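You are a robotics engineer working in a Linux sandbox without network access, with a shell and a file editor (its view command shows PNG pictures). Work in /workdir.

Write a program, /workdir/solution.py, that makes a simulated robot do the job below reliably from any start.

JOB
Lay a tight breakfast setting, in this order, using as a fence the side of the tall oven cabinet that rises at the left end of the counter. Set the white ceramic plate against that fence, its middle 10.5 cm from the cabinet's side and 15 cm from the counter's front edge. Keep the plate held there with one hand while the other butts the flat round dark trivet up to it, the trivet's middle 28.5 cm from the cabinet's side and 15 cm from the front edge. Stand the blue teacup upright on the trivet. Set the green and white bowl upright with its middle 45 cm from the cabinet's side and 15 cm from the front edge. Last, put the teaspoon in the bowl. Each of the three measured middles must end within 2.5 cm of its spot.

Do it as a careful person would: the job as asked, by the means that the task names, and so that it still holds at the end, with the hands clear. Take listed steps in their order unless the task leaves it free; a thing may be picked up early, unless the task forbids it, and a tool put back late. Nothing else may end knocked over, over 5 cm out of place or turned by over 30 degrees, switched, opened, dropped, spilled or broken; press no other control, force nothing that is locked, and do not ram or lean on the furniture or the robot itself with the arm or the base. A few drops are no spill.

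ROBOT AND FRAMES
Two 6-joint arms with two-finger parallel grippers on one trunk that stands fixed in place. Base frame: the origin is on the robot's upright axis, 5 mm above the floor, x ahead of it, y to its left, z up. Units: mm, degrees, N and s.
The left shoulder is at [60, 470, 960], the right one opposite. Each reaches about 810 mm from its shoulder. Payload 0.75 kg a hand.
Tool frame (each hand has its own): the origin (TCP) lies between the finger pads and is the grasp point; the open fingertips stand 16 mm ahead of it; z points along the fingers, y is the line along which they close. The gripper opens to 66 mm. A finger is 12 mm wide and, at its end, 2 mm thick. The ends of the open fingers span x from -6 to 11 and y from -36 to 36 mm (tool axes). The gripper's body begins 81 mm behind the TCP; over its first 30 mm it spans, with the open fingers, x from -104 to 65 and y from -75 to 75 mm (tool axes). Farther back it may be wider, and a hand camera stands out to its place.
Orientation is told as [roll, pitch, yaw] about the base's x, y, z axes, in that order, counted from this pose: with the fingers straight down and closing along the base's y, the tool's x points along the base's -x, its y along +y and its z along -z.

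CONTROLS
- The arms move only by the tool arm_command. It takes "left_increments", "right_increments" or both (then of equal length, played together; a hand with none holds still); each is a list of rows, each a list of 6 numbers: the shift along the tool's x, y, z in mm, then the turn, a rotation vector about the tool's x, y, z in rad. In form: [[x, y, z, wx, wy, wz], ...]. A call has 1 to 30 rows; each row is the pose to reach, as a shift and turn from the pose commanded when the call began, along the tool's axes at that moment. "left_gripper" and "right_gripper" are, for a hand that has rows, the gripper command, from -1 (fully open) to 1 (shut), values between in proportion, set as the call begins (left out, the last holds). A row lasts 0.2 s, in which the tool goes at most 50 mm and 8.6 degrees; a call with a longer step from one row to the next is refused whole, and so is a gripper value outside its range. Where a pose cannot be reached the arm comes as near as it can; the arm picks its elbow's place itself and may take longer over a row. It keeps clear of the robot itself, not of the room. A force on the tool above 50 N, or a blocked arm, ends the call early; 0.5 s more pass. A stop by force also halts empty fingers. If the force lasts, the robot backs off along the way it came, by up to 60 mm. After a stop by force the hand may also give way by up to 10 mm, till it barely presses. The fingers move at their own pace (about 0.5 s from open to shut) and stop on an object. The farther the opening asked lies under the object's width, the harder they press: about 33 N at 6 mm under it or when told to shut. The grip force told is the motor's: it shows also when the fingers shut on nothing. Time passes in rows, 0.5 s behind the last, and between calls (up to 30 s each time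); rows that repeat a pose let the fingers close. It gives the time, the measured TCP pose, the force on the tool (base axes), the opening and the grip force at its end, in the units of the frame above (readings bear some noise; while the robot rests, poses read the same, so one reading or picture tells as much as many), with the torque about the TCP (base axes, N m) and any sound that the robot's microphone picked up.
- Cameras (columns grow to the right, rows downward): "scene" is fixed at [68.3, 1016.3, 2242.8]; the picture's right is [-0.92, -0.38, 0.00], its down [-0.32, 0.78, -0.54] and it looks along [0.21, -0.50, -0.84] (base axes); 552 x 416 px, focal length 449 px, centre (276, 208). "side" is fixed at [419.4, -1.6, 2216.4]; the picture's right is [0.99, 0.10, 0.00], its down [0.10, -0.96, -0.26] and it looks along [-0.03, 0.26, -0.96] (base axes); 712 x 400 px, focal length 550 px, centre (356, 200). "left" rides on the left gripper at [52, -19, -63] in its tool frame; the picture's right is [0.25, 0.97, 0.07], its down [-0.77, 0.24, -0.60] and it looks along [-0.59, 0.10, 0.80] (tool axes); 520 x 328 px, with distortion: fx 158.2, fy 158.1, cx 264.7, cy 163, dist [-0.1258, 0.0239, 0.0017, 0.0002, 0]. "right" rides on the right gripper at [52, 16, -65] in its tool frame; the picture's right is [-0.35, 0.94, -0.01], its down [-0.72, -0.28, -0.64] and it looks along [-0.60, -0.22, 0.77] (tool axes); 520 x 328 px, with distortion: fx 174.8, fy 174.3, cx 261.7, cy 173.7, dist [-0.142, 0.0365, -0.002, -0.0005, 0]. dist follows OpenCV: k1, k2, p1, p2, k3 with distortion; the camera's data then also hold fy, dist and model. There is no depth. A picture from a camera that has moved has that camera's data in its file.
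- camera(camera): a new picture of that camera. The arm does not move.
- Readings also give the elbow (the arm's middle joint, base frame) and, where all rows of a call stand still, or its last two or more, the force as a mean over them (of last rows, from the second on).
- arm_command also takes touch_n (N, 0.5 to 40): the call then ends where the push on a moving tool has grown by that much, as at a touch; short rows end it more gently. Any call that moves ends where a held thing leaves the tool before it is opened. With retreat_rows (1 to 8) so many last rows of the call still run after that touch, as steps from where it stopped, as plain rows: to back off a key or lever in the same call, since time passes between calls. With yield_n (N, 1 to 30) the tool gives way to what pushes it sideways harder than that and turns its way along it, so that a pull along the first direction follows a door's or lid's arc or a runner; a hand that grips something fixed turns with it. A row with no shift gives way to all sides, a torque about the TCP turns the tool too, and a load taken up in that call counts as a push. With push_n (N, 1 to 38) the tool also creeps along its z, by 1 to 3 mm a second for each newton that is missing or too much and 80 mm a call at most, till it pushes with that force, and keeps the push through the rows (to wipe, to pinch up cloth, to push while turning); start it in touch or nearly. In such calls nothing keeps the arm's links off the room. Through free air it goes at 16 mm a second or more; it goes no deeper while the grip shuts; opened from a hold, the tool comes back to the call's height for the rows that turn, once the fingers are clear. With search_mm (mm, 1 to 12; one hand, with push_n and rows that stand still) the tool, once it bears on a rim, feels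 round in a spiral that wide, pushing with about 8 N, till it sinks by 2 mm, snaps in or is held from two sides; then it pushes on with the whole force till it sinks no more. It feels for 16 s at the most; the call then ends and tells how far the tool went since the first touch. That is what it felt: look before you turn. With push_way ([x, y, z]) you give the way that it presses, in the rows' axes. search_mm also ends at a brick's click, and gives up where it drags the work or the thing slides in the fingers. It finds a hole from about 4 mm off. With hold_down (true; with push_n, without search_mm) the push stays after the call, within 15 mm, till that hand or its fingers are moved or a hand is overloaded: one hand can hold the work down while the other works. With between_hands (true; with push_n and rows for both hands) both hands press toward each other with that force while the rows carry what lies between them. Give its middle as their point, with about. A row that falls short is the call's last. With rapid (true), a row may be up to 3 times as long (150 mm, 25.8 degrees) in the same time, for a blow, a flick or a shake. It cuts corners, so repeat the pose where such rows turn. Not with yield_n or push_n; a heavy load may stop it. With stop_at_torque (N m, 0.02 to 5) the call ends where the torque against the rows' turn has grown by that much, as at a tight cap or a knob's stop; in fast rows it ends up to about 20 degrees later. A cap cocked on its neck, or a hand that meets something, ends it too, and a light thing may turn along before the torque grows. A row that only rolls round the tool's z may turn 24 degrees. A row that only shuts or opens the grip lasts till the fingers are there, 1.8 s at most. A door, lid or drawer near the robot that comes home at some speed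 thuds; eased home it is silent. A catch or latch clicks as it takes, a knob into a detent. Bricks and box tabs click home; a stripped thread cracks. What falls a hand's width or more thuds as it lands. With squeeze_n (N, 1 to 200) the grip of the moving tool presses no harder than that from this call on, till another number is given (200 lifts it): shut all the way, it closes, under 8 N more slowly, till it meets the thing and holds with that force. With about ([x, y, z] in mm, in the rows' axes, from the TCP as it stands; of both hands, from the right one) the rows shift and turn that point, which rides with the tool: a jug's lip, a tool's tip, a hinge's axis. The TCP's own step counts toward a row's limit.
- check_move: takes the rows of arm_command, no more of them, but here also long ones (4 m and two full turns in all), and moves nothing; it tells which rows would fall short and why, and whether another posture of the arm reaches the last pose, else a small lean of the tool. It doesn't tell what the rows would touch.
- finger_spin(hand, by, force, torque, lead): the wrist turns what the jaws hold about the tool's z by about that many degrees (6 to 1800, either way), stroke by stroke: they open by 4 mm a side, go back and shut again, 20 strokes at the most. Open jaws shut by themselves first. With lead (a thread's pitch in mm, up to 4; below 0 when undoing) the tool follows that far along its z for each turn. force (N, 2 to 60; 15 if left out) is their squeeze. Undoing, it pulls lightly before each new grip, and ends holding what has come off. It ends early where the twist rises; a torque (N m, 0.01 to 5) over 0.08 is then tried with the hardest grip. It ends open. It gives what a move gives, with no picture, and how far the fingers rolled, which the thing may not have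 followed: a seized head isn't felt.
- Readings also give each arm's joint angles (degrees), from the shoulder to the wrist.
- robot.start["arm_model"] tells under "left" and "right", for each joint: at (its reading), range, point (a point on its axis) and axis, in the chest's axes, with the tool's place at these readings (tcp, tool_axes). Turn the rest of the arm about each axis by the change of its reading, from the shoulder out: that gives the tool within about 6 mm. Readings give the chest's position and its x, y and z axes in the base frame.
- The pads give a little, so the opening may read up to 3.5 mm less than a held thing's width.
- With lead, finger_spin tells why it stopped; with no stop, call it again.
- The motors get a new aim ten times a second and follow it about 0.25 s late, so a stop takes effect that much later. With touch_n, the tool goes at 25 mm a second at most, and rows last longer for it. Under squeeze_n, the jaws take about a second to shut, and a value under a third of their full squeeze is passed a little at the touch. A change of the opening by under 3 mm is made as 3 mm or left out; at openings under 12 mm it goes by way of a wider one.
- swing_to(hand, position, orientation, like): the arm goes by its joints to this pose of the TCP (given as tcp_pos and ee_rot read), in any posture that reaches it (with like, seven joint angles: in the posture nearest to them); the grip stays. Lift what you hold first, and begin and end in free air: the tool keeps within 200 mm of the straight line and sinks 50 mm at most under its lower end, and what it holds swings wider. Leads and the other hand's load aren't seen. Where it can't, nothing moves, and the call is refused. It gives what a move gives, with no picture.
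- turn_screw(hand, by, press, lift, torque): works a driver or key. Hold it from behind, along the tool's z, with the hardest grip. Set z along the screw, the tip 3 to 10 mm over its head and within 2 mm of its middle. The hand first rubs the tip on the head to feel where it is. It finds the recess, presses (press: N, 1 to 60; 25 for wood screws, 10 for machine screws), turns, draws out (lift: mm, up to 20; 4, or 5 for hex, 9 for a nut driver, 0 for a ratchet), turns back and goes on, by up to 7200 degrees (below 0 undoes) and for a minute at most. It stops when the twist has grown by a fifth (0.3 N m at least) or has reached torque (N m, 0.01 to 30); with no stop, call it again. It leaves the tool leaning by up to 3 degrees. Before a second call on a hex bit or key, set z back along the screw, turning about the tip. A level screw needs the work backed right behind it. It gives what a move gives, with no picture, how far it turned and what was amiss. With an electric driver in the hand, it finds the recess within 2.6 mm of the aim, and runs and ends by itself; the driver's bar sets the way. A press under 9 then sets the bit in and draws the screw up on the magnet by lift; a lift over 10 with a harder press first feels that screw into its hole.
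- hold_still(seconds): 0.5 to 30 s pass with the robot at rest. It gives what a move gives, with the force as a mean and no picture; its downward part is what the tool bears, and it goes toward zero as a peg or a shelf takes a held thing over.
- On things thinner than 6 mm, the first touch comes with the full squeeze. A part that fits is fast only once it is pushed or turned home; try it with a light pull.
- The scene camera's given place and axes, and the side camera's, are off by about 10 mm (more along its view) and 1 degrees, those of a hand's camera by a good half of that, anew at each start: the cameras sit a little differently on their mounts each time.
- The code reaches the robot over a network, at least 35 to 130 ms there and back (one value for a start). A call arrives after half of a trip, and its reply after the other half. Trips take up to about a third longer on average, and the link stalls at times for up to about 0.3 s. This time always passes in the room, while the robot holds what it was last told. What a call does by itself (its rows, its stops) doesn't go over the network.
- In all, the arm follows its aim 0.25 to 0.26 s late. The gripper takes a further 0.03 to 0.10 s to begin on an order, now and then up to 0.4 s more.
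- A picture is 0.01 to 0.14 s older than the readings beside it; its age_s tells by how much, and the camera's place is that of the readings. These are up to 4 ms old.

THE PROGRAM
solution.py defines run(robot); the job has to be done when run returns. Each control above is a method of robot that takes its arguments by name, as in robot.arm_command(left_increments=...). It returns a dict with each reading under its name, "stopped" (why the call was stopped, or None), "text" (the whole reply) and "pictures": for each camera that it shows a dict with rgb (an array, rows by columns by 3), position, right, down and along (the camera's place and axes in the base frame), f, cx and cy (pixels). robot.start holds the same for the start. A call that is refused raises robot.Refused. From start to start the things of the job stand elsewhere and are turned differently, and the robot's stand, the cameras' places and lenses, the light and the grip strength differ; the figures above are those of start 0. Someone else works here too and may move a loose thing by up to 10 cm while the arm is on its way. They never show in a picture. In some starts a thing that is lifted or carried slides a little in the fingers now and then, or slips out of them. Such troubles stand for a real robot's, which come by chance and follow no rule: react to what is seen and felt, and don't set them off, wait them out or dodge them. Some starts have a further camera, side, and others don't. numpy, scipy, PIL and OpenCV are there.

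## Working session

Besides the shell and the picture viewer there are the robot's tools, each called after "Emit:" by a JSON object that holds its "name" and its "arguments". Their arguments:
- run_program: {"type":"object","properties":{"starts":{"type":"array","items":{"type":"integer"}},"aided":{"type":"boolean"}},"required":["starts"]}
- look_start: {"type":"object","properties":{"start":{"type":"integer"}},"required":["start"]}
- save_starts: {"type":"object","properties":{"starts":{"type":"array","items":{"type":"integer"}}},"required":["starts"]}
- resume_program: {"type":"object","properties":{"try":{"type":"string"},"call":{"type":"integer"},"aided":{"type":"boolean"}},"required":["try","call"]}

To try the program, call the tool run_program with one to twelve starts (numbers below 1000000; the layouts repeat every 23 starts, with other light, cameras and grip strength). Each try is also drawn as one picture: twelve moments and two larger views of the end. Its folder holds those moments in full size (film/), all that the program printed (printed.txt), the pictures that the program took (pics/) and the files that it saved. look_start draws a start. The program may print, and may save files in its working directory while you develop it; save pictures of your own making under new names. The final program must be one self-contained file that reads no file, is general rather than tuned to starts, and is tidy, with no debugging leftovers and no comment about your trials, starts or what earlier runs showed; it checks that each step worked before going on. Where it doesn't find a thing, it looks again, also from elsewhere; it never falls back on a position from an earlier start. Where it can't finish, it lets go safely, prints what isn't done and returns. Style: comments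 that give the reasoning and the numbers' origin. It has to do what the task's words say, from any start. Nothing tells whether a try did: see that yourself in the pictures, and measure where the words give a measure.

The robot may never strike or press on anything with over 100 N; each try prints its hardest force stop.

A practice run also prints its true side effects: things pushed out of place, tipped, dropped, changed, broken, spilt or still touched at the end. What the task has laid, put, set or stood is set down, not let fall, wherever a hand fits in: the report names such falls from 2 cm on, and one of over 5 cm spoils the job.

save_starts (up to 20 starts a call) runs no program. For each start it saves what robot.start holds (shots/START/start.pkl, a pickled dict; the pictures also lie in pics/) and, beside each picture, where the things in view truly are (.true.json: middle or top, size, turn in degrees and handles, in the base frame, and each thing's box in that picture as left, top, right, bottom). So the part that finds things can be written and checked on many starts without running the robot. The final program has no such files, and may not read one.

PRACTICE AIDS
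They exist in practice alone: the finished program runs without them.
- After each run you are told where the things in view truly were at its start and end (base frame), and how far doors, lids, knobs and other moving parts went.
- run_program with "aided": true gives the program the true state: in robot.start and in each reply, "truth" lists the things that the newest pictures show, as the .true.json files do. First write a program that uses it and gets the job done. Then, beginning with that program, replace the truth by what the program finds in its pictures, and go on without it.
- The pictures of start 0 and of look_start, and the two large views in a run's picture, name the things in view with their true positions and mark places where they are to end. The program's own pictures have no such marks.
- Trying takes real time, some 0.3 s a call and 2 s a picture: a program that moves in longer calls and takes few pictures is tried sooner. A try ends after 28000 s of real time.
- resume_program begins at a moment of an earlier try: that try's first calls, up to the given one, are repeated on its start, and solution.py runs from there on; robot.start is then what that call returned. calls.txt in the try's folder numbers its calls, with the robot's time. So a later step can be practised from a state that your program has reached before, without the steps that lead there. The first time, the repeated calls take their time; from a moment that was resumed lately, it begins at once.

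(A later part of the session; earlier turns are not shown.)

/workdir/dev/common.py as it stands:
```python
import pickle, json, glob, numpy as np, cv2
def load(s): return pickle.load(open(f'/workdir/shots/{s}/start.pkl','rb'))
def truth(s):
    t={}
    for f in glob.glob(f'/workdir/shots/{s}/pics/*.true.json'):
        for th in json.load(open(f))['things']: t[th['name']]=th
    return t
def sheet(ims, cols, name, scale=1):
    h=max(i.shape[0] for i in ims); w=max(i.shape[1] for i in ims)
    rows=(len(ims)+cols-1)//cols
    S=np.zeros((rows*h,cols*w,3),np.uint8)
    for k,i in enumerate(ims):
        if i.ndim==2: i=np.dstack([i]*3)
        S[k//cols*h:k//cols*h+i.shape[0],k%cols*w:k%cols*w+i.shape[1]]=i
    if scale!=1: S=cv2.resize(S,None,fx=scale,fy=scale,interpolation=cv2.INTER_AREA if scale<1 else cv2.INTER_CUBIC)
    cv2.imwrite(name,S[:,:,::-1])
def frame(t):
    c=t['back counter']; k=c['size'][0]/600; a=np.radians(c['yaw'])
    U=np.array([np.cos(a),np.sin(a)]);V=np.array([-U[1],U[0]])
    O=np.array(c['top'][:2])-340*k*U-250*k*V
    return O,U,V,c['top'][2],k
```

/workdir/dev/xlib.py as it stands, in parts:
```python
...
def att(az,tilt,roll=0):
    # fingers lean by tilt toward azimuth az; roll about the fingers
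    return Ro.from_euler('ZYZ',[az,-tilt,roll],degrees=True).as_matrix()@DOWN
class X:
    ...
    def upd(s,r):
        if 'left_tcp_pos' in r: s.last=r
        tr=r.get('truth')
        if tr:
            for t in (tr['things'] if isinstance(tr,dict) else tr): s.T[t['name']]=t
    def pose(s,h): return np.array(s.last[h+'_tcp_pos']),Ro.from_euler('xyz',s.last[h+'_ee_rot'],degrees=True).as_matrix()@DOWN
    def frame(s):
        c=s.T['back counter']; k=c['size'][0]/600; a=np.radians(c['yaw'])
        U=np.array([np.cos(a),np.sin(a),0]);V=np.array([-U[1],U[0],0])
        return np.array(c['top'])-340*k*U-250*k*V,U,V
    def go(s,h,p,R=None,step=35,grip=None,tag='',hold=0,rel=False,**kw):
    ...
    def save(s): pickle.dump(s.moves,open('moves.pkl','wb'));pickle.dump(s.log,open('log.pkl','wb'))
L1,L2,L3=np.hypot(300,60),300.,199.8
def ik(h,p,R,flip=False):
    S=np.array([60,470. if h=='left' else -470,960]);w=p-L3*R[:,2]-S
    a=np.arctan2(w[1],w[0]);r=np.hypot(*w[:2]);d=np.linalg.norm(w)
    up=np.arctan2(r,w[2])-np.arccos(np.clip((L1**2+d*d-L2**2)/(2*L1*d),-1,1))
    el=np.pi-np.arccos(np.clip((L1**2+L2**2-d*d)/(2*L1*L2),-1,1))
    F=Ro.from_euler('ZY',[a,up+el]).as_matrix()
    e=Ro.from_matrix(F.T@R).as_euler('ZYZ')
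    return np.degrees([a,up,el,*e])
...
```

Emit:
{"name": "run_program", "arguments": {"starts": [33,0,19], "aided": true}}

```text
start 33: the program ran to its end; ended at 34 s after 18 calls; force stops 0; side effects: none; picture: runs/006_start33/film.png
truly, at the start (base frame, mm): side plate middle [458.0, 46.0, 903.0], turned -87.0 degrees; back counter top [558.0, 11.0, 893.0], turned -87.0 degrees; round trivet middle [418.0, -141.0, 897.0], turned -87.0 degrees; teacup middle [631.0, -1.0, 923.0], turned 82.0 degrees; cereal bowl middle [418.0, -328.0, 924.0], turned -62.0 degrees; teaspoon middle [598.0, -228.0, 899.0], turned 174.0 degrees; oven temperature dial middle [282.0, 455.0, 920.0], turned to 0.0 degrees (shut 0.0, open 280.0); oven door middle [279.0, 734.0, 580.0], turned to -0.0 degrees (shut 0.0, open 88.0); oven light button middle [261.0, 1051.0, 907.0], slid to -0.0 (shut 0.0, open 1.0); microwave door middle [293.0, 810.0, 1280.0], turned to 0.0 degrees (shut 0.0, open 95.0)
truly, at the end (base frame, mm): side plate middle [458.0, 46.0, 903.0], turned -87.0 degrees; back counter top [558.0, 11.0, 893.0], turned -87.0 degrees; round trivet middle [418.0, -141.0, 897.0], turned -87.0 degrees; teacup middle [631.0, -1.0, 923.0], turned 82.0 degrees; cereal bowl middle [418.0, -328.0, 924.0], turned -62.0 degrees; teaspoon middle [598.0, -228.0, 899.0], turned 174.0 degrees; oven temperature dial middle [282.0, 455.0, 920.0], turned to 0.0 degrees (shut 0.0, open 280.0)
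truly, parts that move: oven temperature dial turns from 0 (shut) to 280 (open) degrees: 0 at the start, 0 to 0 on the way, 0 at the end; oven door turns from 0 (shut) to 88 (open) degrees: -0 at the start, -0 to -0 on the way, -0 at the end; oven light button slides from 0 (shut) to 1 (open) mm: -0 at the start, -0 to -0 on the way, -0 at the end; microwave door turns from 0 (shut) to 95 (open) degrees: 0 at the start, 0 to 0 on the way, 0 at the end; first back drawer slides from 0 (shut) to 373 (open) mm: 0 at the start, 0 to 0 on the way, 0 at the end

start 0: the program ran to its end; ended at 32 s after 17 calls; force stops 0; side effects: none; picture: runs/006_start0/film.png
truly, at the start (base frame, mm): side plate middle [413.0, 532.0, 935.0], turned -84.0 degrees; back counter top [519.0, 502.0, 925.0], turned -84.0 degrees; round trivet middle [382.0, 337.0, 930.0], turned -84.0 degrees; teacup middle [571.0, 361.0, 957.0], turned 78.0 degrees; cereal bowl middle [404.0, 121.0, 958.0], turned 117.0 degrees; teaspoon middle [616.0, 255.0, 932.0], turned 39.0 degrees; tissue box middle [457.0, -118.0, 985.0], turned -86.0 degrees
truly, at the end (base frame, mm): side plate middle [413.0, 532.0, 935.0], turned -84.0 degrees; back counter top [519.0, 502.0, 925.0], turned -84.0 degrees; round trivet middle [382.0, 337.0, 930.0], turned -84.0 degrees; teacup middle [571.0, 361.0, 957.0], turned 78.0 degrees; cereal bowl middle [404.0, 121.0, 958.0], turned 117.0 degrees; teaspoon middle [616.0, 255.0, 932.0], turned 39.0 degrees; tissue box middle [457.0, -118.0, 985.0], turned -86.0 degrees
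truly, parts that move: first back drawer slides from 0 (shut) to 387 (open) mm: 27.3 at the start, 27.3 to 27.3 on the way, 27.3 at the end; oven temperature dial turns from 0 (shut) to 280 (open) degrees: 0 at the start, 0 to 0 on the way, 0 at the end; second back drawer slides from 0 (shut) to 387 (open) mm: 76.9 at the start, 76.9 to 76.9 on the way, 76.9 at the end

start 19: the program ran to its end; ended at 33 s after 17 calls; force stops 0; side effects: none; picture: runs/006_start19/film.png
truly, at the start (base frame, mm): side plate middle [463.0, 94.0, 934.0], turned -89.0 degrees; back counter top [563.0, 55.0, 924.0], turned -89.0 degrees; round trivet middle [426.0, -142.0, 928.0], turned 177.0 degrees; teacup middle [600.0, -84.0, 955.0], turned 173.0 degrees; cereal bowl middle [426.0, -364.0, 959.0], turned -22.0 degrees; teaspoon middle [622.0, -225.0, 931.0], turned 29.0 degrees; microwave stop button middle [314.0, 610.0, 1250.0], slid to -0.0 (shut 0.0, open 2.0); microwave timer dial middle [305.0, 580.0, 1325.0], turned to 0.0 degrees (shut 0.0, open 300.0); oven temperature dial middle [300.0, 516.0, 952.0], turned to 0.0 degrees (shut 0.0, open 280.0); microwave door middle [325.0, 877.0, 1318.0], turned to 0.0 degrees (shut 0.0, open 95.0); lid middle [635.0, -309.0, 1049.0], turned -125.0 degrees; honey jar middle [635.0, -309.0, 988.0], turned -125.0 degrees; tissue box middle [470.0, -527.0, 1000.0], turned -71.0 degrees
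truly, at the end (base frame, mm): side plate middle [463.0, 94.0, 934.0], turned -89.0 degrees; back counter top [563.0, 55.0, 924.0], turned -89.0 degrees; round trivet middle [426.0, -142.0, 928.0], turned 177.0 degrees; teacup middle [600.0, -84.0, 955.0], turned 173.0 degrees; cereal bowl middle [426.0, -364.0, 959.0], turned -22.0 degrees; teaspoon middle [622.0, -225.0, 931.0], turned 29.0 degrees; oven temperature dial middle [300.0, 516.0, 952.0], turned to 0.0 degrees (shut 0.0, open 280.0); microwave timer dial middle [305.0, 580.0, 1325.0], turned to 0.0 degrees (shut 0.0, open 300.0); tissue box middle [470.0, -527.0, 1000.0], turned -71.0 degrees
truly, parts that move: microwave stop button slides from 0 (shut) to 2 (open) mm: -0 at the start, -0 to -0 on the way, -0 at the end; microwave timer dial turns from 0 (shut) to 300 (open) degrees: 0 at the start, 0 to 0 on the way, 0 at the end; oven temperature dial turns from 0 (shut) to 280 (open) degrees: 0 at the start, 0 to 0 on the way, 0 at the end; microwave door turns from 0 (shut) to 95 (open) degrees: 0 at the start, 0 to 0 on the way, 0 at the end; first back drawer slides from 0 (shut) to 380 (open) mm: 0 at the start, 0 to 0 on the way, 0 at the end; second back drawer slides from 0 (shut) to 380 (open) mm: 0 at the start, 0 to 0 on the way, 0 at the end
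```

```bash
cd /workdir; cat runs/006*/printed.txt | cut -c1-220; cd dev; python3 -c "
from common import *
ims=[]
for s in (33,0,19):
    L=pickle.load(open(f'../runs/006_start{s}/log.pkl','rb'))
    ims+=[cv2.resize(l[2]['rgb'],(480,310)) for l in L[4:]]+[np.zeros((5,5,3),np.uint8)]
sheet(ims,4,'v/a.png',0.85)"
```

```text
(no output)
```

View /workdir/dev/v/a.png

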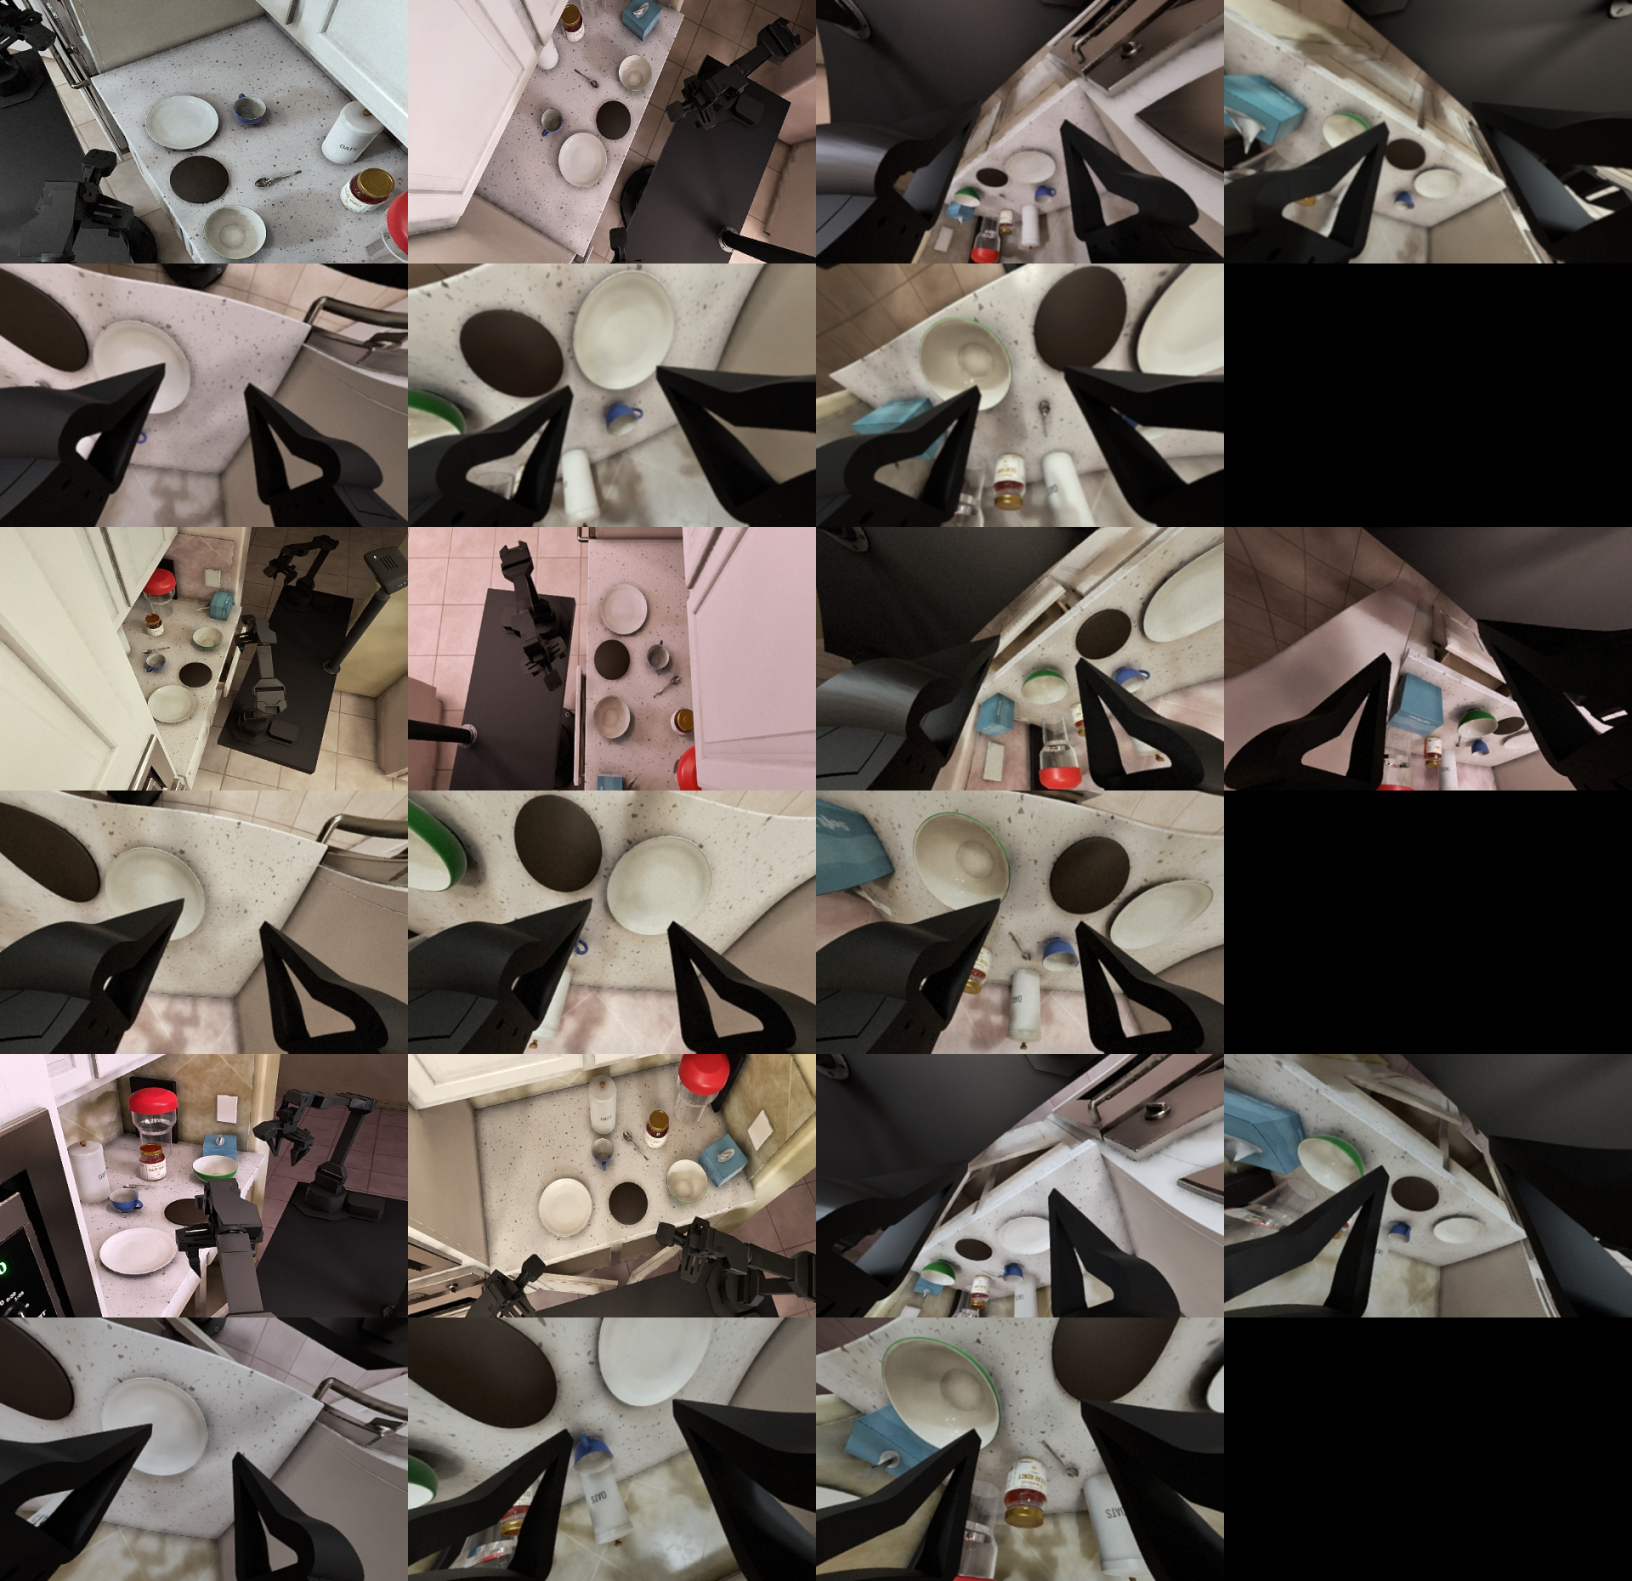

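Emit:
{"name": "run_program", "arguments": {"starts": [2,4,5,6,7,8,11,13,14,16,35,18], "aided": true}}

```text
start 2: the program ran to its end; ended at 34 s after 17 calls; force stops 0; side effects: none; picture: runs/007_start2/film.png
truly, at the start (base frame, mm): side plate middle [471.0, 71.0, 922.0], turned -89.0 degrees; back counter top [571.0, 33.0, 912.0], turned -89.0 degrees; round trivet middle [424.0, -117.0, 916.0], turned -89.0 degrees; teacup middle [630.0, -139.0, 943.0], turned -28.0 degrees; cereal bowl middle [399.0, -344.0, 945.0], turned -104.0 degrees; teaspoon middle [611.0, -256.0, 919.0], turned 171.0 degrees; microwave stop button middle [319.0, 587.0, 1238.0], slid to -0.0 (shut 0.0, open 2.0); oven temperature dial middle [306.0, 493.0, 940.0], turned to 0.0 degrees (shut 0.0, open 280.0); microwave door middle [329.0, 854.0, 1305.0], turned to 0.0 degrees (shut 0.0, open 95.0); tissue box middle [498.0, -523.0, 972.0], turned -55.0 degrees
truly, at the end (base frame, mm): side plate middle [471.0, 71.0, 922.0], turned -89.0 degrees; back counter top [571.0, 33.0, 912.0], turned -89.0 degrees; round trivet middle [424.0, -117.0, 916.0], turned -89.0 degrees; teacup middle [630.0, -139.0, 943.0], turned -28.0 degrees; cereal bowl middle [399.0, -344.0, 945.0], turned -104.0 degrees; teaspoon middle [611.0, -256.0, 919.0], turned 171.0 degrees; oven temperature dial middle [306.0, 493.0, 940.0], turned to 0.0 degrees (shut 0.0, open 280.0)
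truly, parts that move: microwave stop button slides from 0 (shut) to 2 (open) mm: -0 at the start, -0 to -0 on the way, -0 at the end; oven temperature dial turns from 0 (shut) to 280 (open) degrees: 0 at the start, 0 to 0 on the way, 0 at the end; microwave door turns from 0 (shut) to 95 (open) degrees: 0 at the start, 0 to 0 on the way, 0 at the end; first back drawer slides from 0 (shut) to 380 (open) mm: 0 at the start, 0 to 0 on the way, 0 at the end

start 4: the program ran to its end; ended at 25 s after 14 calls; force stops 0; side effects: none; picture: runs/007_start4/film.png
truly, at the start (base frame, mm): side plate middle [490.0, 63.0, 918.0], turned -84.0 degrees; back counter top [594.0, 34.0, 908.0], turned -84.0 degrees; round trivet middle [461.0, -129.0, 913.0], turned -84.0 degrees; teacup middle [611.0, -80.0, 939.0], turned -104.0 degrees; cereal bowl middle [477.0, -329.0, 940.0], turned -81.0 degrees; teaspoon middle [657.0, -257.0, 915.0], turned -158.0 degrees; oven temperature dial middle [288.0, 468.0, 936.0], turned to 0.0 degrees (shut 0.0, open 280.0)
truly, at the end (base frame, mm): side plate middle [490.0, 63.0, 918.0], turned -84.0 degrees; back counter top [594.0, 34.0, 908.0], turned -84.0 degrees; round trivet middle [461.0, -129.0, 913.0], turned -84.0 degrees; teacup middle [611.0, -80.0, 939.0], turned -104.0 degrees; cereal bowl middle [477.0, -329.0, 940.0], turned -81.0 degrees; teaspoon middle [657.0, -257.0, 915.0], turned -158.0 degrees; oven temperature dial middle [288.0, 468.0, 936.0], turned to 0.0 degrees (shut 0.0, open 280.0)
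truly, parts that move: oven temperature dial turns from 0 (shut) to 280 (open) degrees: 0 at the start, 0 to 0 on the way, 0 at the end; first back drawer slides from 0 (shut) to 380 (open) mm: 0 at the start, 0 to 0 on the way, 0 at the end

start 5: the program ran to its end; ended at 28 s after 15 calls; force stops 0; side effects: none; picture: runs/007_start5/film.png
truly, at the start (base frame, mm): side plate middle [418.0, 558.0, 934.0], turned -85.0 degrees; back counter top [523.0, 527.0, 924.0], turned -85.0 degrees; round trivet middle [385.0, 359.0, 928.0], turned -85.0 degrees; teacup middle [662.0, 473.0, 955.0], turned 115.0 degrees; cereal bowl middle [445.0, 95.0, 959.0], turned -11.0 degrees; teaspoon middle [581.0, 244.0, 931.0], turned -13.0 degrees
truly, at the end (base frame, mm): side plate middle [418.0, 558.0, 934.0], turned -85.0 degrees; back counter top [523.0, 527.0, 924.0], turned -85.0 degrees; round trivet middle [385.0, 359.0, 928.0], turned -85.0 degrees; teacup middle [662.0, 473.0, 955.0], turned 115.0 degrees; cereal bowl middle [445.0, 95.0, 959.0], turned -11.0 degrees; teaspoon middle [581.0, 244.0, 931.0], turned -13.0 degrees; tissue box middle [502.0, -69.0, 1000.0], turned -90.0 degrees
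truly, parts that move: first back drawer slides from 0 (shut) to 386 (open) mm: 0 at the start, 0 to 0 on the way, 0 at the end; oven temperature dial turns from 0 (shut) to 280 (open) degrees: 0 at the start, 0 to 0 on the way, 0 at the end; microwave start button slides from 0 (shut) to 2 (open) mm: -0 at the start, -0 to -0 on the way, -0 at the end; second back drawer slides from 0 (shut) to 386 (open) mm: 66.6 at the start, 66.6 to 66.6 on the way, 66.6 at the end

start 6: the program ran to its end; ended at 24 s after 14 calls; force stops 0; side effects: none; picture: runs/007_start6/film.png
truly, at the start (base frame, mm): side plate middle [456.0, 185.0, 922.0], turned -96.0 degrees; back counter top [551.0, 135.0, 913.0], turned -96.0 degrees; round trivet middle [386.0, 4.0, 917.0], turned -96.0 degrees; teacup middle [601.0, -29.0, 943.0], turned 16.0 degrees; cereal bowl middle [331.0, -219.0, 945.0], turned -116.0 degrees; teaspoon middle [541.0, -116.0, 919.0], turned 152.0 degrees; lid middle [584.0, -270.0, 1030.0], turned -105.0 degrees; tissue box middle [339.0, -426.0, 993.0], turned -93.0 degrees; honey jar middle [584.0, -270.0, 973.0], turned -105.0 degrees
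truly, at the end (base frame, mm): side plate middle [456.0, 185.0, 922.0], turned -96.0 degrees; back counter top [551.0, 135.0, 913.0], turned -96.0 degrees; round trivet middle [386.0, 4.0, 917.0], turned -96.0 degrees; teacup middle [601.0, -29.0, 943.0], turned 16.0 degrees; cereal bowl middle [331.0, -219.0, 945.0], turned -116.0 degrees; teaspoon middle [541.0, -116.0, 919.0], turned 152.0 degrees; tissue box middle [339.0, -426.0, 993.0], turned -93.0 degrees; lid middle [584.0, -270.0, 1030.0], turned -105.0 degrees
truly, parts that move: oven temperature dial turns from 0 (shut) to 280 (open) degrees: 0 at the start, 0 to 0 on the way, 0 at the end; first back drawer slides from 0 (shut) to 380 (open) mm: 0 at the start, 0 to 0 on the way, 0 at the end; second back drawer slides from 0 (shut) to 380 (open) mm: 0 at the start, 0 to 0 on the way, 0 at the end

start 7: the program ran to its end; ended at 24 s after 14 calls; force stops 0; side effects: none; picture: runs/007_start7/film.png
truly, at the start (base frame, mm): side plate middle [487.0, 180.0, 929.0], turned -90.0 degrees; back counter top [587.0, 140.0, 920.0], turned -90.0 degrees; round trivet middle [450.0, -32.0, 924.0], turned 90.0 degrees; teacup middle [657.0, 112.0, 950.0], turned -113.0 degrees; cereal bowl middle [460.0, -291.0, 954.0], turned -16.0 degrees; teaspoon middle [647.0, -167.0, 927.0], turned -150.0 degrees; tissue box middle [514.0, -450.0, 978.0], turned -81.0 degrees; lid middle [667.0, -260.0, 1047.0], turned -73.0 degrees
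truly, at the end (base frame, mm): side plate middle [487.0, 180.0, 929.0], turned -90.0 degrees; back counter top [587.0, 140.0, 920.0], turned -90.0 degrees; round trivet middle [450.0, -32.0, 924.0], turned 90.0 degrees; teacup middle [657.0, 112.0, 950.0], turned -113.0 degrees; cereal bowl middle [460.0, -291.0, 954.0], turned -16.0 degrees; teaspoon middle [647.0, -167.0, 927.0], turned -150.0 degrees; tissue box middle [514.0, -450.0, 978.0], turned -81.0 degrees; oven temperature dial middle [329.0, 605.0, 947.0], turned to 0.0 degrees (shut 0.0, open 280.0)
truly, parts that move: oven temperature dial turns from 0 (shut) to 280 (open) degrees: 0 at the start, 0 to 0 on the way, 0 at the end; first back drawer slides from 0 (shut) to 380 (open) mm: 30.2 at the start, 30.2 to 30.2 on the way, 30.2 at the end; second back drawer slides from 0 (shut) to 380 (open) mm: 0 at the start, 0 to 0 on the way, 0 at the end

start 8: the program ran to its end; ended at 31 s after 16 calls; force stops 0; side effects: none; picture: runs/007_start8/film.png
truly, at the start (base frame, mm): side plate middle [550.0, 97.0, 932.0], turned -97.0 degrees; back counter top [644.0, 45.0, 922.0], turned -97.0 degrees; round trivet middle [477.0, -83.0, 927.0], turned -97.0 degrees; teacup middle [677.0, -129.0, 953.0], turned -154.0 degrees; cereal bowl middle [463.0, -307.0, 957.0], turned -102.0 degrees; teaspoon middle [641.0, -235.0, 929.0], turned -160.0 degrees; oven temperature dial middle [445.0, 538.0, 950.0], turned to 0.0 degrees (shut 0.0, open 280.0); lid middle [691.0, -347.0, 1050.0], turned -88.0 degrees; tissue box middle [489.0, -497.0, 981.0], turned -108.0 degrees
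truly, at the end (base frame, mm): side plate middle [550.0, 97.0, 932.0], turned -97.0 degrees; back counter top [644.0, 45.0, 922.0], turned -97.0 degrees; round trivet middle [477.0, -83.0, 927.0], turned -97.0 degrees; teacup middle [677.0, -129.0, 953.0], turned -154.0 degrees; cereal bowl middle [463.0, -307.0, 957.0], turned -102.0 degrees; teaspoon middle [641.0, -235.0, 929.0], turned -160.0 degrees; oven temperature dial middle [445.0, 538.0, 950.0], turned to 0.0 degrees (shut 0.0, open 280.0)
truly, parts that move: oven temperature dial turns from 0 (shut) to 280 (open) degrees: 0 at the start, 0 to 0 on the way, 0 at the end; first back drawer slides from 0 (shut) to 380 (open) mm: 0 at the start, 0 to 0 on the way, 0 at the end; second back drawer slides from 0 (shut) to 380 (open) mm: 0 at the start, 0 to 0 on the way, 0 at the end

start 11: the program ran to its end; ended at 24 s after 14 calls; force stops 0; side effects: none; picture: runs/007_start11/film.png
truly, at the start (base frame, mm): side plate middle [471.0, 124.0, 922.0], turned -89.0 degrees; back counter top [572.0, 86.0, 912.0], turned -89.0 degrees; round trivet middle [424.0, -64.0, 917.0], turned -89.0 degrees; teacup middle [658.0, 88.0, 943.0], turned -139.0 degrees; cereal bowl middle [459.0, -251.0, 948.0], turned 178.0 degrees; teaspoon middle [622.0, -191.0, 920.0], turned 116.0 degrees; tissue box middle [479.0, -474.0, 989.0], turned -79.0 degrees; lid middle [720.0, -259.0, 1038.0], turned -42.0 degrees
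truly, at the end (base frame, mm): side plate middle [471.0, 124.0, 922.0], turned -89.0 degrees; back counter top [572.0, 86.0, 912.0], turned -89.0 degrees; round trivet middle [424.0, -64.0, 917.0], turned -89.0 degrees; teacup middle [658.0, 88.0, 943.0], turned -139.0 degrees; cereal bowl middle [459.0, -251.0, 948.0], turned 178.0 degrees; teaspoon middle [622.0, -191.0, 920.0], turned 116.0 degrees; oven temperature dial middle [306.0, 546.0, 940.0], turned to 0.0 degrees (shut 0.0, open 280.0); microwave timer dial middle [310.0, 609.0, 1313.0], turned to 0.0 degrees (shut 0.0, open 300.0); tissue box middle [479.0, -474.0, 989.0], turned -79.0 degrees
truly, parts that move: oven temperature dial turns from 0 (shut) to 280 (open) degrees: 0 at the start, 0 to 0 on the way, 0 at the end; microwave timer dial turns from 0 (shut) to 300 (open) degrees: 0 at the start, 0 to 0 on the way, 0 at the end; first back drawer slides from 0 (shut) to 380 (open) mm: 0 at the start, 0 to 0 on the way, 0 at the end; second back drawer slides from 0 (shut) to 380 (open) mm: 46.7 at the start, 46.7 to 46.7 on the way, 46.7 at the end

start 13: the program ran to its end; ended at 30 s after 16 calls; force stops 0; side effects: none; picture: runs/007_start13/film.png
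truly, at the start (base frame, mm): side plate middle [507.0, 111.0, 927.0], turned -84.0 degrees; back counter top [611.0, 81.0, 917.0], turned -84.0 degrees; round trivet middle [475.0, -80.0, 922.0], turned -84.0 degrees; teacup middle [657.0, -63.0, 948.0], turned 4.0 degrees; cereal bowl middle [467.0, -275.0, 953.0], turned 93.0 degrees; teaspoon middle [597.0, -189.0, 924.0], turned -79.0 degrees; oven temperature dial middle [310.0, 519.0, 945.0], turned to 0.0 degrees (shut 0.0, open 280.0); tissue box middle [579.0, -459.0, 976.0], turned -44.0 degrees
truly, at the end (base frame, mm): side plate middle [507.0, 111.0, 927.0], turned -84.0 degrees; back counter top [611.0, 81.0, 917.0], turned -84.0 degrees; round trivet middle [475.0, -80.0, 922.0], turned -84.0 degrees; teacup middle [657.0, -63.0, 948.0], turned 4.0 degrees; cereal bowl middle [467.0, -275.0, 953.0], turned 93.0 degrees; teaspoon middle [597.0, -189.0, 924.0], turned -79.0 degrees; oven temperature dial middle [310.0, 519.0, 945.0], turned to 0.0 degrees (shut 0.0, open 280.0)
truly, parts that move: oven temperature dial turns from 0 (shut) to 280 (open) degrees: 0 at the start, 0 to 0 on the way, 0 at the end; first back drawer slides from 0 (shut) to 380 (open) mm: 0 at the start, 0 to 0 on the way, 0 at the end; second back drawer slides from 0 (shut) to 380 (open) mm: 0 at the start, 0 to 0 on the way, 0 at the end

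start 14: the program ran to its end; ended at 33 s after 18 calls; force stops 0; side effects: none; picture: runs/007_start14/film.png
truly, at the start (base frame, mm): side plate middle [466.0, 417.0, 911.0], turned -89.0 degrees; back counter top [565.0, 380.0, 901.0], turned -89.0 degrees; round trivet middle [421.0, 232.0, 906.0], turned -89.0 degrees; teacup middle [603.0, 242.0, 931.0], turned 70.0 degrees; cereal bowl middle [443.0, 41.0, 934.0], turned -153.0 degrees; teaspoon middle [637.0, 107.0, 908.0], turned 146.0 degrees
truly, at the end (base frame, mm): side plate middle [466.0, 417.0, 911.0], turned -89.0 degrees; back counter top [565.0, 380.0, 901.0], turned -89.0 degrees; round trivet middle [421.0, 232.0, 906.0], turned -89.0 degrees; teacup middle [603.0, 242.0, 931.0], turned 70.0 degrees; cereal bowl middle [443.0, 41.0, 934.0], turned -153.0 degrees; teaspoon middle [637.0, 107.0, 908.0], turned 146.0 degrees; tissue box middle [475.0, -162.0, 979.0], turned -67.0 degrees
truly, parts that move: first back drawer slides from 0 (shut) to 373 (open) mm: 0 at the start, 0 to 0 on the way, 0 at the end; oven temperature dial turns from 0 (shut) to 280 (open) degrees: 0 at the start, 0 to 0 on the way, 0 at the end; second back drawer slides from 0 (shut) to 373 (open) mm: 0 at the start, 0 to 0 on the way, 0 at the end

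start 16: the program ran to its end; ended at 35 s after 18 calls; force stops 0; side effects: none; picture: runs/007_start16/film.png
truly, at the start (base frame, mm): side plate middle [390.0, 429.0, 939.0], turned -86.0 degrees; back counter top [494.0, 394.0, 929.0], turned -86.0 degrees; round trivet middle [351.0, 233.0, 933.0], turned -86.0 degrees; teacup middle [567.0, 376.0, 960.0], turned 80.0 degrees; cereal bowl middle [388.0, 12.0, 963.0], turned -8.0 degrees; teaspoon middle [557.0, 128.0, 936.0], turned 80.0 degrees; first back drawer middle [450.0, 481.0, 780.0], slid to 0.0 (shut 0.0, open 386.0)
truly, at the end (base frame, mm): side plate middle [390.0, 429.0, 939.0], turned -86.0 degrees; back counter top [494.0, 394.0, 929.0], turned -86.0 degrees; round trivet middle [351.0, 233.0, 933.0], turned -86.0 degrees; teacup middle [567.0, 376.0, 960.0], turned 80.0 degrees; cereal bowl middle [388.0, 12.0, 963.0], turned -8.0 degrees; teaspoon middle [557.0, 128.0, 936.0], turned 80.0 degrees; tissue box middle [459.0, -202.0, 988.0], turned -105.0 degrees
truly, parts that move: first back drawer slides from 0 (shut) to 386 (open) mm: 0 at the start, 0 to 0 on the way, 0 at the end; oven temperature dial turns from 0 (shut) to 280 (open) degrees: 0 at the start, 0 to 0 on the way, 0 at the end; second back drawer slides from 0 (shut) to 386 (open) mm: 0 at the start, 0 to 0 on the way, 0 at the end

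start 35: the program ran to its end; ended at 39 s after 19 calls; force stops 0; side effects: none; picture: runs/007_start35/film.png
truly, at the start (base frame, mm): side plate middle [465.0, -51.0, 930.0], turned -96.0 degrees; back counter top [560.0, -101.0, 920.0], turned -96.0 degrees; round trivet middle [370.0, -250.0, 925.0], turned 82.0 degrees; teacup middle [636.0, -155.0, 951.0], turned 33.0 degrees; cereal bowl middle [363.0, -457.0, 952.0], turned 6.0 degrees; teaspoon middle [590.0, -317.0, 927.0], turned -18.0 degrees; microwave stop button middle [378.0, 480.0, 1246.0], slid to -0.0 (shut 0.0, open 2.0); microwave door middle [421.0, 744.0, 1314.0], turned to 0.0 degrees (shut 0.0, open 95.0); microwave start button middle [371.0, 420.0, 1246.0], slid to -0.0 (shut 0.0, open 2.0); microwave timer dial middle [366.0, 451.0, 1321.0], turned to 0.0 degrees (shut 0.0, open 300.0); tissue box middle [351.0, -642.0, 996.0], turned -89.0 degrees; oven temperature dial middle [354.0, 389.0, 948.0], turned to 0.0 degrees (shut 0.0, open 280.0); lid middle [647.0, -449.0, 1038.0], turned -115.0 degrees; honey jar middle [647.0, -449.0, 981.0], turned -115.0 degrees; snack jar lid middle [663.0, -646.0, 1148.0], turned -87.0 degrees; second back drawer middle [483.0, -465.0, 773.0], slid to 0.0 (shut 0.0, open 380.0)
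truly, at the end (base frame, mm): side plate middle [465.0, -51.0, 930.0], turned -96.0 degrees; back counter top [560.0, -101.0, 920.0], turned -96.0 degrees; round trivet middle [370.0, -250.0, 925.0], turned 82.0 degrees; teacup middle [636.0, -155.0, 951.0], turned 33.0 degrees; cereal bowl middle [363.0, -457.0, 952.0], turned 6.0 degrees; teaspoon middle [590.0, -317.0, 927.0], turned -18.0 degrees; microwave start button middle [371.0, 420.0, 1246.0], slid to -0.0 (shut 0.0, open 2.0); oven temperature dial middle [354.0, 389.0, 948.0], turned to 0.0 degrees (shut 0.0, open 280.0); microwave stop button middle [378.0, 480.0, 1246.0], slid to -0.0 (shut 0.0, open 2.0); microwave timer dial middle [366.0, 451.0, 1321.0], turned to 0.0 degrees (shut 0.0, open 300.0)
truly, parts that move: microwave stop button slides from 0 (shut) to 2 (open) mm: -0 at the start, -0 to -0 on the way, -0 at the end; microwave door turns from 0 (shut) to 95 (open) degrees: 0 at the start, 0 to 0 on the way, 0 at the end; microwave start button slides from 0 (shut) to 2 (open) mm: -0 at the start, -0 to -0 on the way, -0 at the end; microwave timer dial turns from 0 (shut) to 300 (open) degrees: 0 at the start, 0 to 0 on the way, 0 at the end; oven temperature dial turns from 0 (shut) to 280 (open) degrees: 0 at the start, 0 to 0 on the way, 0 at the end; second back drawer slides from 0 (shut) to 380 (open) mm: 0 at the start, 0 to 0 on the way, 0 at the end; first back drawer slides from 0 (shut) to 380 (open) mm: 0 at the start, 0 to 0 on the way, 0 at the end

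start 18: the program ran to its end; ended at 31 s after 16 calls; force stops 0; side effects: none; picture: runs/007_start18/film.png
truly, at the start (base frame, mm): side plate middle [514.0, 91.0, 918.0], turned -94.0 degrees; back counter top [611.0, 43.0, 908.0], turned -94.0 degrees; round trivet middle [451.0, -93.0, 913.0], turned -94.0 degrees; teacup middle [623.0, -109.0, 939.0], turned -101.0 degrees; cereal bowl middle [434.0, -379.0, 944.0], turned 173.0 degrees; teaspoon middle [621.0, -246.0, 916.0], turned -178.0 degrees; oven temperature dial middle [388.0, 526.0, 936.0], turned to 0.0 degrees (shut 0.0, open 280.0); lid middle [640.0, -332.0, 1034.0], turned -61.0 degrees; honey jar middle [640.0, -332.0, 973.0], turned -61.0 degrees; tissue box middle [458.0, -547.0, 984.0], turned -94.0 degrees
truly, at the end (base frame, mm): side plate middle [514.0, 91.0, 918.0], turned -94.0 degrees; back counter top [611.0, 43.0, 908.0], turned -94.0 degrees; round trivet middle [451.0, -93.0, 913.0], turned -94.0 degrees; teacup middle [623.0, -109.0, 939.0], turned -101.0 degrees; cereal bowl middle [434.0, -379.0, 944.0], turned 173.0 degrees; teaspoon middle [621.0, -246.0, 916.0], turned -178.0 degrees; oven temperature dial middle [388.0, 526.0, 936.0], turned to 0.0 degrees (shut 0.0, open 280.0)
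truly, parts that move: oven temperature dial turns from 0 (shut) to 280 (open) degrees: 0 at the start, 0 to 0 on the way, 0 at the end; first back drawer slides from 0 (shut) to 380 (open) mm: 0 at the start, 0 to 0 on the way, 0 at the end; second back drawer slides from 0 (shut) to 380 (open) mm: 0 at the start, 0 to 0 on the way, 0 at the end
```

```bash
cd /workdir/dev; cat ../runs/007*/printed.txt | cut -c1-200; cat > t2.py <<'E'
from xlib import *
import glob
def axes(h,p,R):
    S=np.array([60,470. if h=='left' else -470,960]);q=np.radians(ik(h,p,R))
    n=np.array([-np.sin(q[0]),np.cos(q[0]),0]);r=np.array([np.cos(q[0]),np.sin(q[0]),0]);Z=np.array([0,0,1.])
    E=S+L1*(np.sin(q[1])*r+np.cos(q[1])*Z);W=p-L3*R[:,2];f=(W-E)/300;b=np.cross(f,R[:,2]);b/=np.linalg.norm(b)
    return [(S,Z),(S,n),(E,n),(W,f),(W,b),(W,R[:,2])]
for f in sorted(glob.glob('../runs/00[67]*/moves.pkl'))[:8]:
  for hh in ('left','right'):
    D=[];Lg=[];T=[];Q=[]
    for h,b,c,m,F,M,J,st in pickle.load(open(f,'rb')):
        if h!=hh: continue
        q=ik(h,*m);D.append(q-ik(h,*b));Lg.append(ik(h,*c)-q);Q.append(q)
        T.append([-(np.cross(m[0]-P,F)+M)@a for P,a in axes(h,*m)])
    D,Lg,T,Q=map(np.array,(D,Lg,T,Q))
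    if len(D)<3: continue
    print(f[8:19],hh,'K Nm/deg',np.round((T*T).sum(0)/(T*Lg).sum(0),2).tolist())
    if f[8:11]=='006':
      for j in range(5): print('    j',j,' '.join(f'{d:.0f}:{l:.2f}' for d,l in zip(D[:,j],Lg[:,j])))
E
python3 t2.py
```

```text
006_start0/ left K Nm/deg [-9019.0, -6299.97, 7020.4, 1172.53, -31210.52, -0.46]
    j 0 -9:-0.85 -1:0.17 -39:0.54 93:-0.12 -34:-0.27 -33:0.04 -26:0.55
    j 1 -16:-0.63 -4:-0.37 20:0.09 10:0.54 2:0.48 16:0.56 -26:-1.00
    j 2 12:0.36 12:0.47 -17:-0.34 2:-1.09 -2:-0.94 -20:-0.85 19:0.25
    j 3 -0:-0.05 0:-0.11 0:-0.59 -1:0.33 0:0.21 0:-0.16 0:-0.41
    j 4 5:0.35 -8:-0.30 -3:-0.03 -11:0.12 -0:0.27 4:0.18 8:-0.02
006_start0/ right K Nm/deg [-701.35, 5240.9, 9146.61, 2135.01, 16216.08, -0.1]
    j 0 -1:0.69 0:0.21 64:-0.68
    j 1 -19:-0.60 -3:-0.04 22:0.05
    j 2 12:0.61 7:0.08 -18:-0.59
    j 3 0:0.11 0:-0.09 -1:0.75
    j 4 6:0.19 -5:0.07 -3:-0.07
006_start19 left K Nm/deg [-1192.71, 15107.93, 9481.64, 1258.6, 89046.07, 1.56]
    j 0 32:-0.84 -15:-0.10 -63:0.19 -62:0.23 17:0.51 -17:0.16
    j 1 -6:-0.79 14:0.46 -13:-0.57 25:-0.10 39:-0.33 -38:-1.54
    j 2 3:0.55 -6:-0.54 7:0.22 -19:-0.67 -36:-0.60 36:0.17
    j 3 -15:0.57 14:0.24 1:-0.34 0:-0.60 0:-0.72 -0:-0.65
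    j 4 7:-0.17 16:0.27 6:0.40 -4:-0.21 -3:-0.06 2:0.07
006_start19 right K Nm/deg [26945.26, -18518.19, -149863.59, 3406.71, 8338.61, -0.22]
    j 0 13:0.21 -12:0.01 -19:0.15 32:-0.17
    j 1 -27:-0.59 47:0.10 -13:-1.34 -34:-0.33
    j 2 37:0.35 -47:0.34 20:0.18 28:-0.17
    j 3 0:0.06 0:-0.26 0:-0.47 -1:0.04
    j 4 -10:-0.07 -25:-0.65 19:0.39 5:0.80
006_start33 left K Nm/deg [4137.84, 6176.72, 7538.37, 13476.81, 39854.91, -0.18]
    j 0 13:0.67 17:0.56 -13:-0.47 -63:0.84 -61:-0.21 16:0.10 -17:0.40
    j 1 -14:-0.38 -4:-0.18 20:0.40 -13:-0.62 24:0.21 36:-0.30 -35:-1.39
    j 2 -11:-0.66 0:0.22 -39:-0.54 6:0.42 -18:-1.06 -26:-0.54 25:-0.01
    j 3 -7:-0.52 -8:-0.31 15:0.24 1:-0.32 0:-0.52 -0:-0.49 0:-0.66
    j 4 27:0.18 6:0.07 43:0.33 7:0.14 -5:-0.02 -10:-0.09 10:0.19
006_start33 right K Nm/deg [-22017.19, -624514.42, 82384.45, 2651.2, 15460.32, 0.14]
    j 0 13:-0.06 -12:-0.03 -19:-0.07 31:0.04
    j 1 -21:-0.68 49:0.01 -17:-1.63 -32:-0.31
    j 2 22:0.28 -45:0.30 27:0.60 19:-0.43
    j 3 -0:0.18 0:-0.20 0:-0.36 -1:0.16
    j 4 -1:0.18 -24:-0.40 11:0.08 12:0.41
007_start11 left K Nm/deg [2057.98, -2685.81, 10890.48, -10457.27, 14633.5, 0.25]
007_start11 right K Nm/deg [211586.29, -10521.24, 13980.45, 804.18, 72468.42, -0.21]
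007_start13 left K Nm/deg [-5053.87, 27847.4, 19521.44, 1832.88, 25440.23, -0.17]
007_start13 right K Nm/deg [-1355.56, -6131.09, 9782.24, 1428.92, -27142.85, 0.09]
007_start14 left K Nm/deg [89581.8, -112212.56, 9816.8, 2622.54, -98510.75, 0.1]
007_start14 right K Nm/deg [-725.16, 3897.83, 7678.58, 1338.85, 17776.21, -0.16]
007_start16 left K Nm/deg [-13246.26, -4504.48, 6561.21, 447.7, -43217.49, 0.18]
007_start16 right K Nm/deg [-1889.26, 6933.42, 7015.73, 1494.54, 47181.95, -0.37]
007_start18 left K Nm/deg [2211.31, 9513.4, 18512.71, 1280.94, 8733.83, 0.75]
007_start18 right K Nm/deg [-12569.84, -5243.61, 7645.87, 917.8, -14423.75, 0.07]
```

```bash
cd /workdir/dev; sed -i '/^for f in sorted/,$d' t2.py; cat > t3.py <<'E'
from t2 import *
from scipy.optimize import least_squares
seqs=[]
for f in sorted(glob.glob('../runs/00[67]*/moves.pkl')):
  for hh in ('left','right'):
    M=[m for m in pickle.load(open(f,'rb')) if m[0]==hh]
    if len(M)<4: continue
    prev=M[0][1];S=[]
    for h,b,c,m,F,T,J,st in M:
        d=prev[1].T@(c[0]-prev[0]);w=prev[1].T@c[1];prev=c
        S.append((d,w,b,m,np.array([-(np.cross(m[0]-P,F)/1000+T)@a for P,a in axes(h,*m)])))
    seqs.append((f[8:19],hh,S))
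def lags(hh,S,hyp,e=np.zeros(6)):
    p,R=S[0][2];p=p+e[:3];R=Ro.from_rotvec(np.radians(e[3:])).as_matrix()@R;L=[]
    for d,w,b,m,T in S:
        if hyp=='a': p=p+R@d;R=R@w
        else: p=p+b[1]@d;R=b[1]@w@b[1].T@R
        L.append(ik(hh,p,R)-ik(hh,*m))
    return np.array(L)
for hyp in 'ab':
    L=np.vstack([lags(h,S,hyp) for f,h,S in seqs]);T=np.vstack([[s[4] for s in S] for f,h,S in seqs])
    c=(L*T).sum(0)/(T*T).sum(0);print(hyp,np.round(1/c,2).tolist(),np.round((L-T*c).std(0),2).tolist(),np.round(L.std(0),2).tolist())
for f,h,S in seqs[:12]:
    T=np.array([s[4] for s in S]);out=''
    for hyp in 'ab':
        r=least_squares(lambda x:np.r_[(lags(h,S,hyp,x[:6])-T*x[6:]).ravel(),x[:3]*0.01,x[3:6]*.05],np.zeros(12))
        out+=f' {hyp} {np.sqrt(r.cost/T.size*2):.2f} {r.x[:6]} K{np.round(1/r.x[6:],1)}'
    print(f,h,len(S),out)
E
python3 t3.py
```

```text
a [-22.67, -10.85, 10.67, 1.7, 23.49, 1.13] [0.39, 0.58, 0.36, 0.35, 0.26, 0.42] [0.39, 0.62, 0.54, 0.38, 0.29, 0.42]
b [-2.9, -36.83, 15.16, 1.23, 12.72, 0.77] [0.56, 0.6, 0.79, 0.47, 0.55, 0.63] [0.57, 0.62, 0.84, 0.52, 0.6, 0.63]
006_start0/ left 7  a 0.38 [-0.8  0.1  0.7 -0.2 -0.2  0. ] K[ 12.3  -8.2   7.4   1.5 -41.8  15.6] b 0.49 [-1.5  0.4 -2.6 -0.2  0.2  0.1] K[ -4.4  -8.2   6.3   0.8 -31.3  -3.2]
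006_start19 left 6  a 0.37 [ 0.1  0.2  2.4  0.4 -0.5  0.1] K[   4.5  -10.3    8.4 -129.4 -244.4    0.3] b 0.45 [-1.7 -0.7  0.9 -0.2  0.2  0.2] K[-1.2 37.4 20.   1.1  7.6  0.1]
006_start19 right 4  a 0.25 [ 1.8  2.3 -3.1 -0.2  0.3 -0.1] K[-4.4 -3.1 44.   0.9 11.7 -0.2] b 0.29 [-0.2  2.7 -5.  -0.2  1.  -0.1] K[ 2.6 -3.1 37.8  1.3 12.8 -0.1]
006_start33 left 7  a 0.32 [ 2.2  1.3  1.4  0.5 -0.3  0.1] K[  1.   26.4   6.9  -2.3 -41.5   0.3] b 0.42 [-1.1 -0.6 -0.9  0.2  0.3  0.4] K[ 8.2  8.7 10.5  3.1 14.6  0.1]
006_start33 right 4  a 0.24 [ 1.8  3.3 -4.1 -0.2  0.3  0.1] K[ -3.4  -3.   17.    1.1 120.6   0.1] b 0.36 [-0.4  3.2 -6.9 -0.4  1.1  0. ] K[  -8.    -3.    16.9    4.5 -684.2    0.1]
007_start11 left 4  a 0.19 [-0.2 -0.4 -1.4 -0.   0.3  0. ] K[ 2.4 -3.3 18.8  1.1 10.8  0.2] b 0.20 [-0.1 -1.8 -2.5 -0.   0.4 -0.2] K[ 1.2 -3.4 26.2  1.  10.1  0.3]
007_start13 left 6  a 0.29 [ 0.6 -0.5  0.   0.3 -0.1  0.1] K[  3.8 -23.   14.4 -69.9  18.2 -10.8] b 0.37 [ 0.5 -1.6 -1.1  0.4  0.1 -0.4] K[ -5.3 -16.2  29.7   2.2   7.1  -0.1]
007_start14 left 7  a 0.33 [ 0.5 -0.6  0.9 -0.1 -0.4 -0. ] K[  8.2 -11.3   6.3 -48.4 -25.1   0.1] b 0.35 [ 0.2 -0.2 -1.4  0.1  0.1 -0. ] K[ 7.1 57.1 12.1  2.3 32.8  0.1]
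007_start14 right 4  a 0.23 [ 1.8  0.6  0.8 -0.2 -0.3  0.3] K[ -0.6   7.8  10.8   2.7 -22.7  -0.1] b 0.21 [ 1.  -0.3  0.1 -0.3  0.1 -0.1] K[ -0.5  10.7   9.4   1.3 250.5  -0.2]
007_start16 left 7  a 0.33 [ 0.3  0.5  0.5  0.1 -0.3 -0.1] K[ -11.9   -4.1    6.5    2.4 -105.9    0.1] b 0.38 [-1.4  0.8 -1.5 -0.   0.1 -0.1] K[-7.4 -4.7  6.5  0.8 49.5  0.2]
007_start16 right 4  a 0.37 [ 0.9 -0.8  3.2 -0.7 -0.5  0.1] K[  7.9  -6.7  17.5  -2.6 -14.9  -0.9] b 0.38 [-0.1  0.1 -0.5  0.   0.5  0.1] K[-1.4 -8.4  7.5  0.9 16.2 -0.3]
007_start18 left 6  a 0.37 [ 0.8 -0.4  1.   0.1 -0.3 -0.2] K[  1.  -44.4  11.6  -2.8  12.1   1.3] b 0.52 [-0.1  1.7 -1.7  0.5  0.2  0.1] K[   1.8   82.5 -104.4   -1.2    5.8    0.5]
```

```bash
cd /workdir/dev; cat > e4.py <<'E'
def run(robot):
    x=X(robot)
    try:
        O,U,V=x.frame();Z=np.array([0,0,1.])
        W=lambda u,v,z:O+u*U+v*V+z*Z
        h='right'
        for p,A in ((W(560,100,130),att(35,20)),(W(480,250,130),att(36,50))):
            x.go(h,p,A)
            r=np.array([np.cos(.6),np.sin(.6),0]);t=np.cross(Z,r)
            for d in (Z,r,t):
                for k in list(range(-1,-7,-1))+list(range(-5,3))+list(range(1,-1,-1)):
                    q=p+d*k*5
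                    rr=robot.arm_command(right_increments=[list(A.T@(q-x.cmd[h][0]))+[0,0,0]]);b=x.pose(h);x.upd(rr);x.cmd[h]=(q,A)
                    x.moves.append((h,b,x.cmd[h],x.pose(h),rr[h+'_force'],rr[h+'_ft_torque'],0,0))
    finally: x.save()
E
cat xlib.py e4.py > ../solution.py
```

```text
(no output)
```

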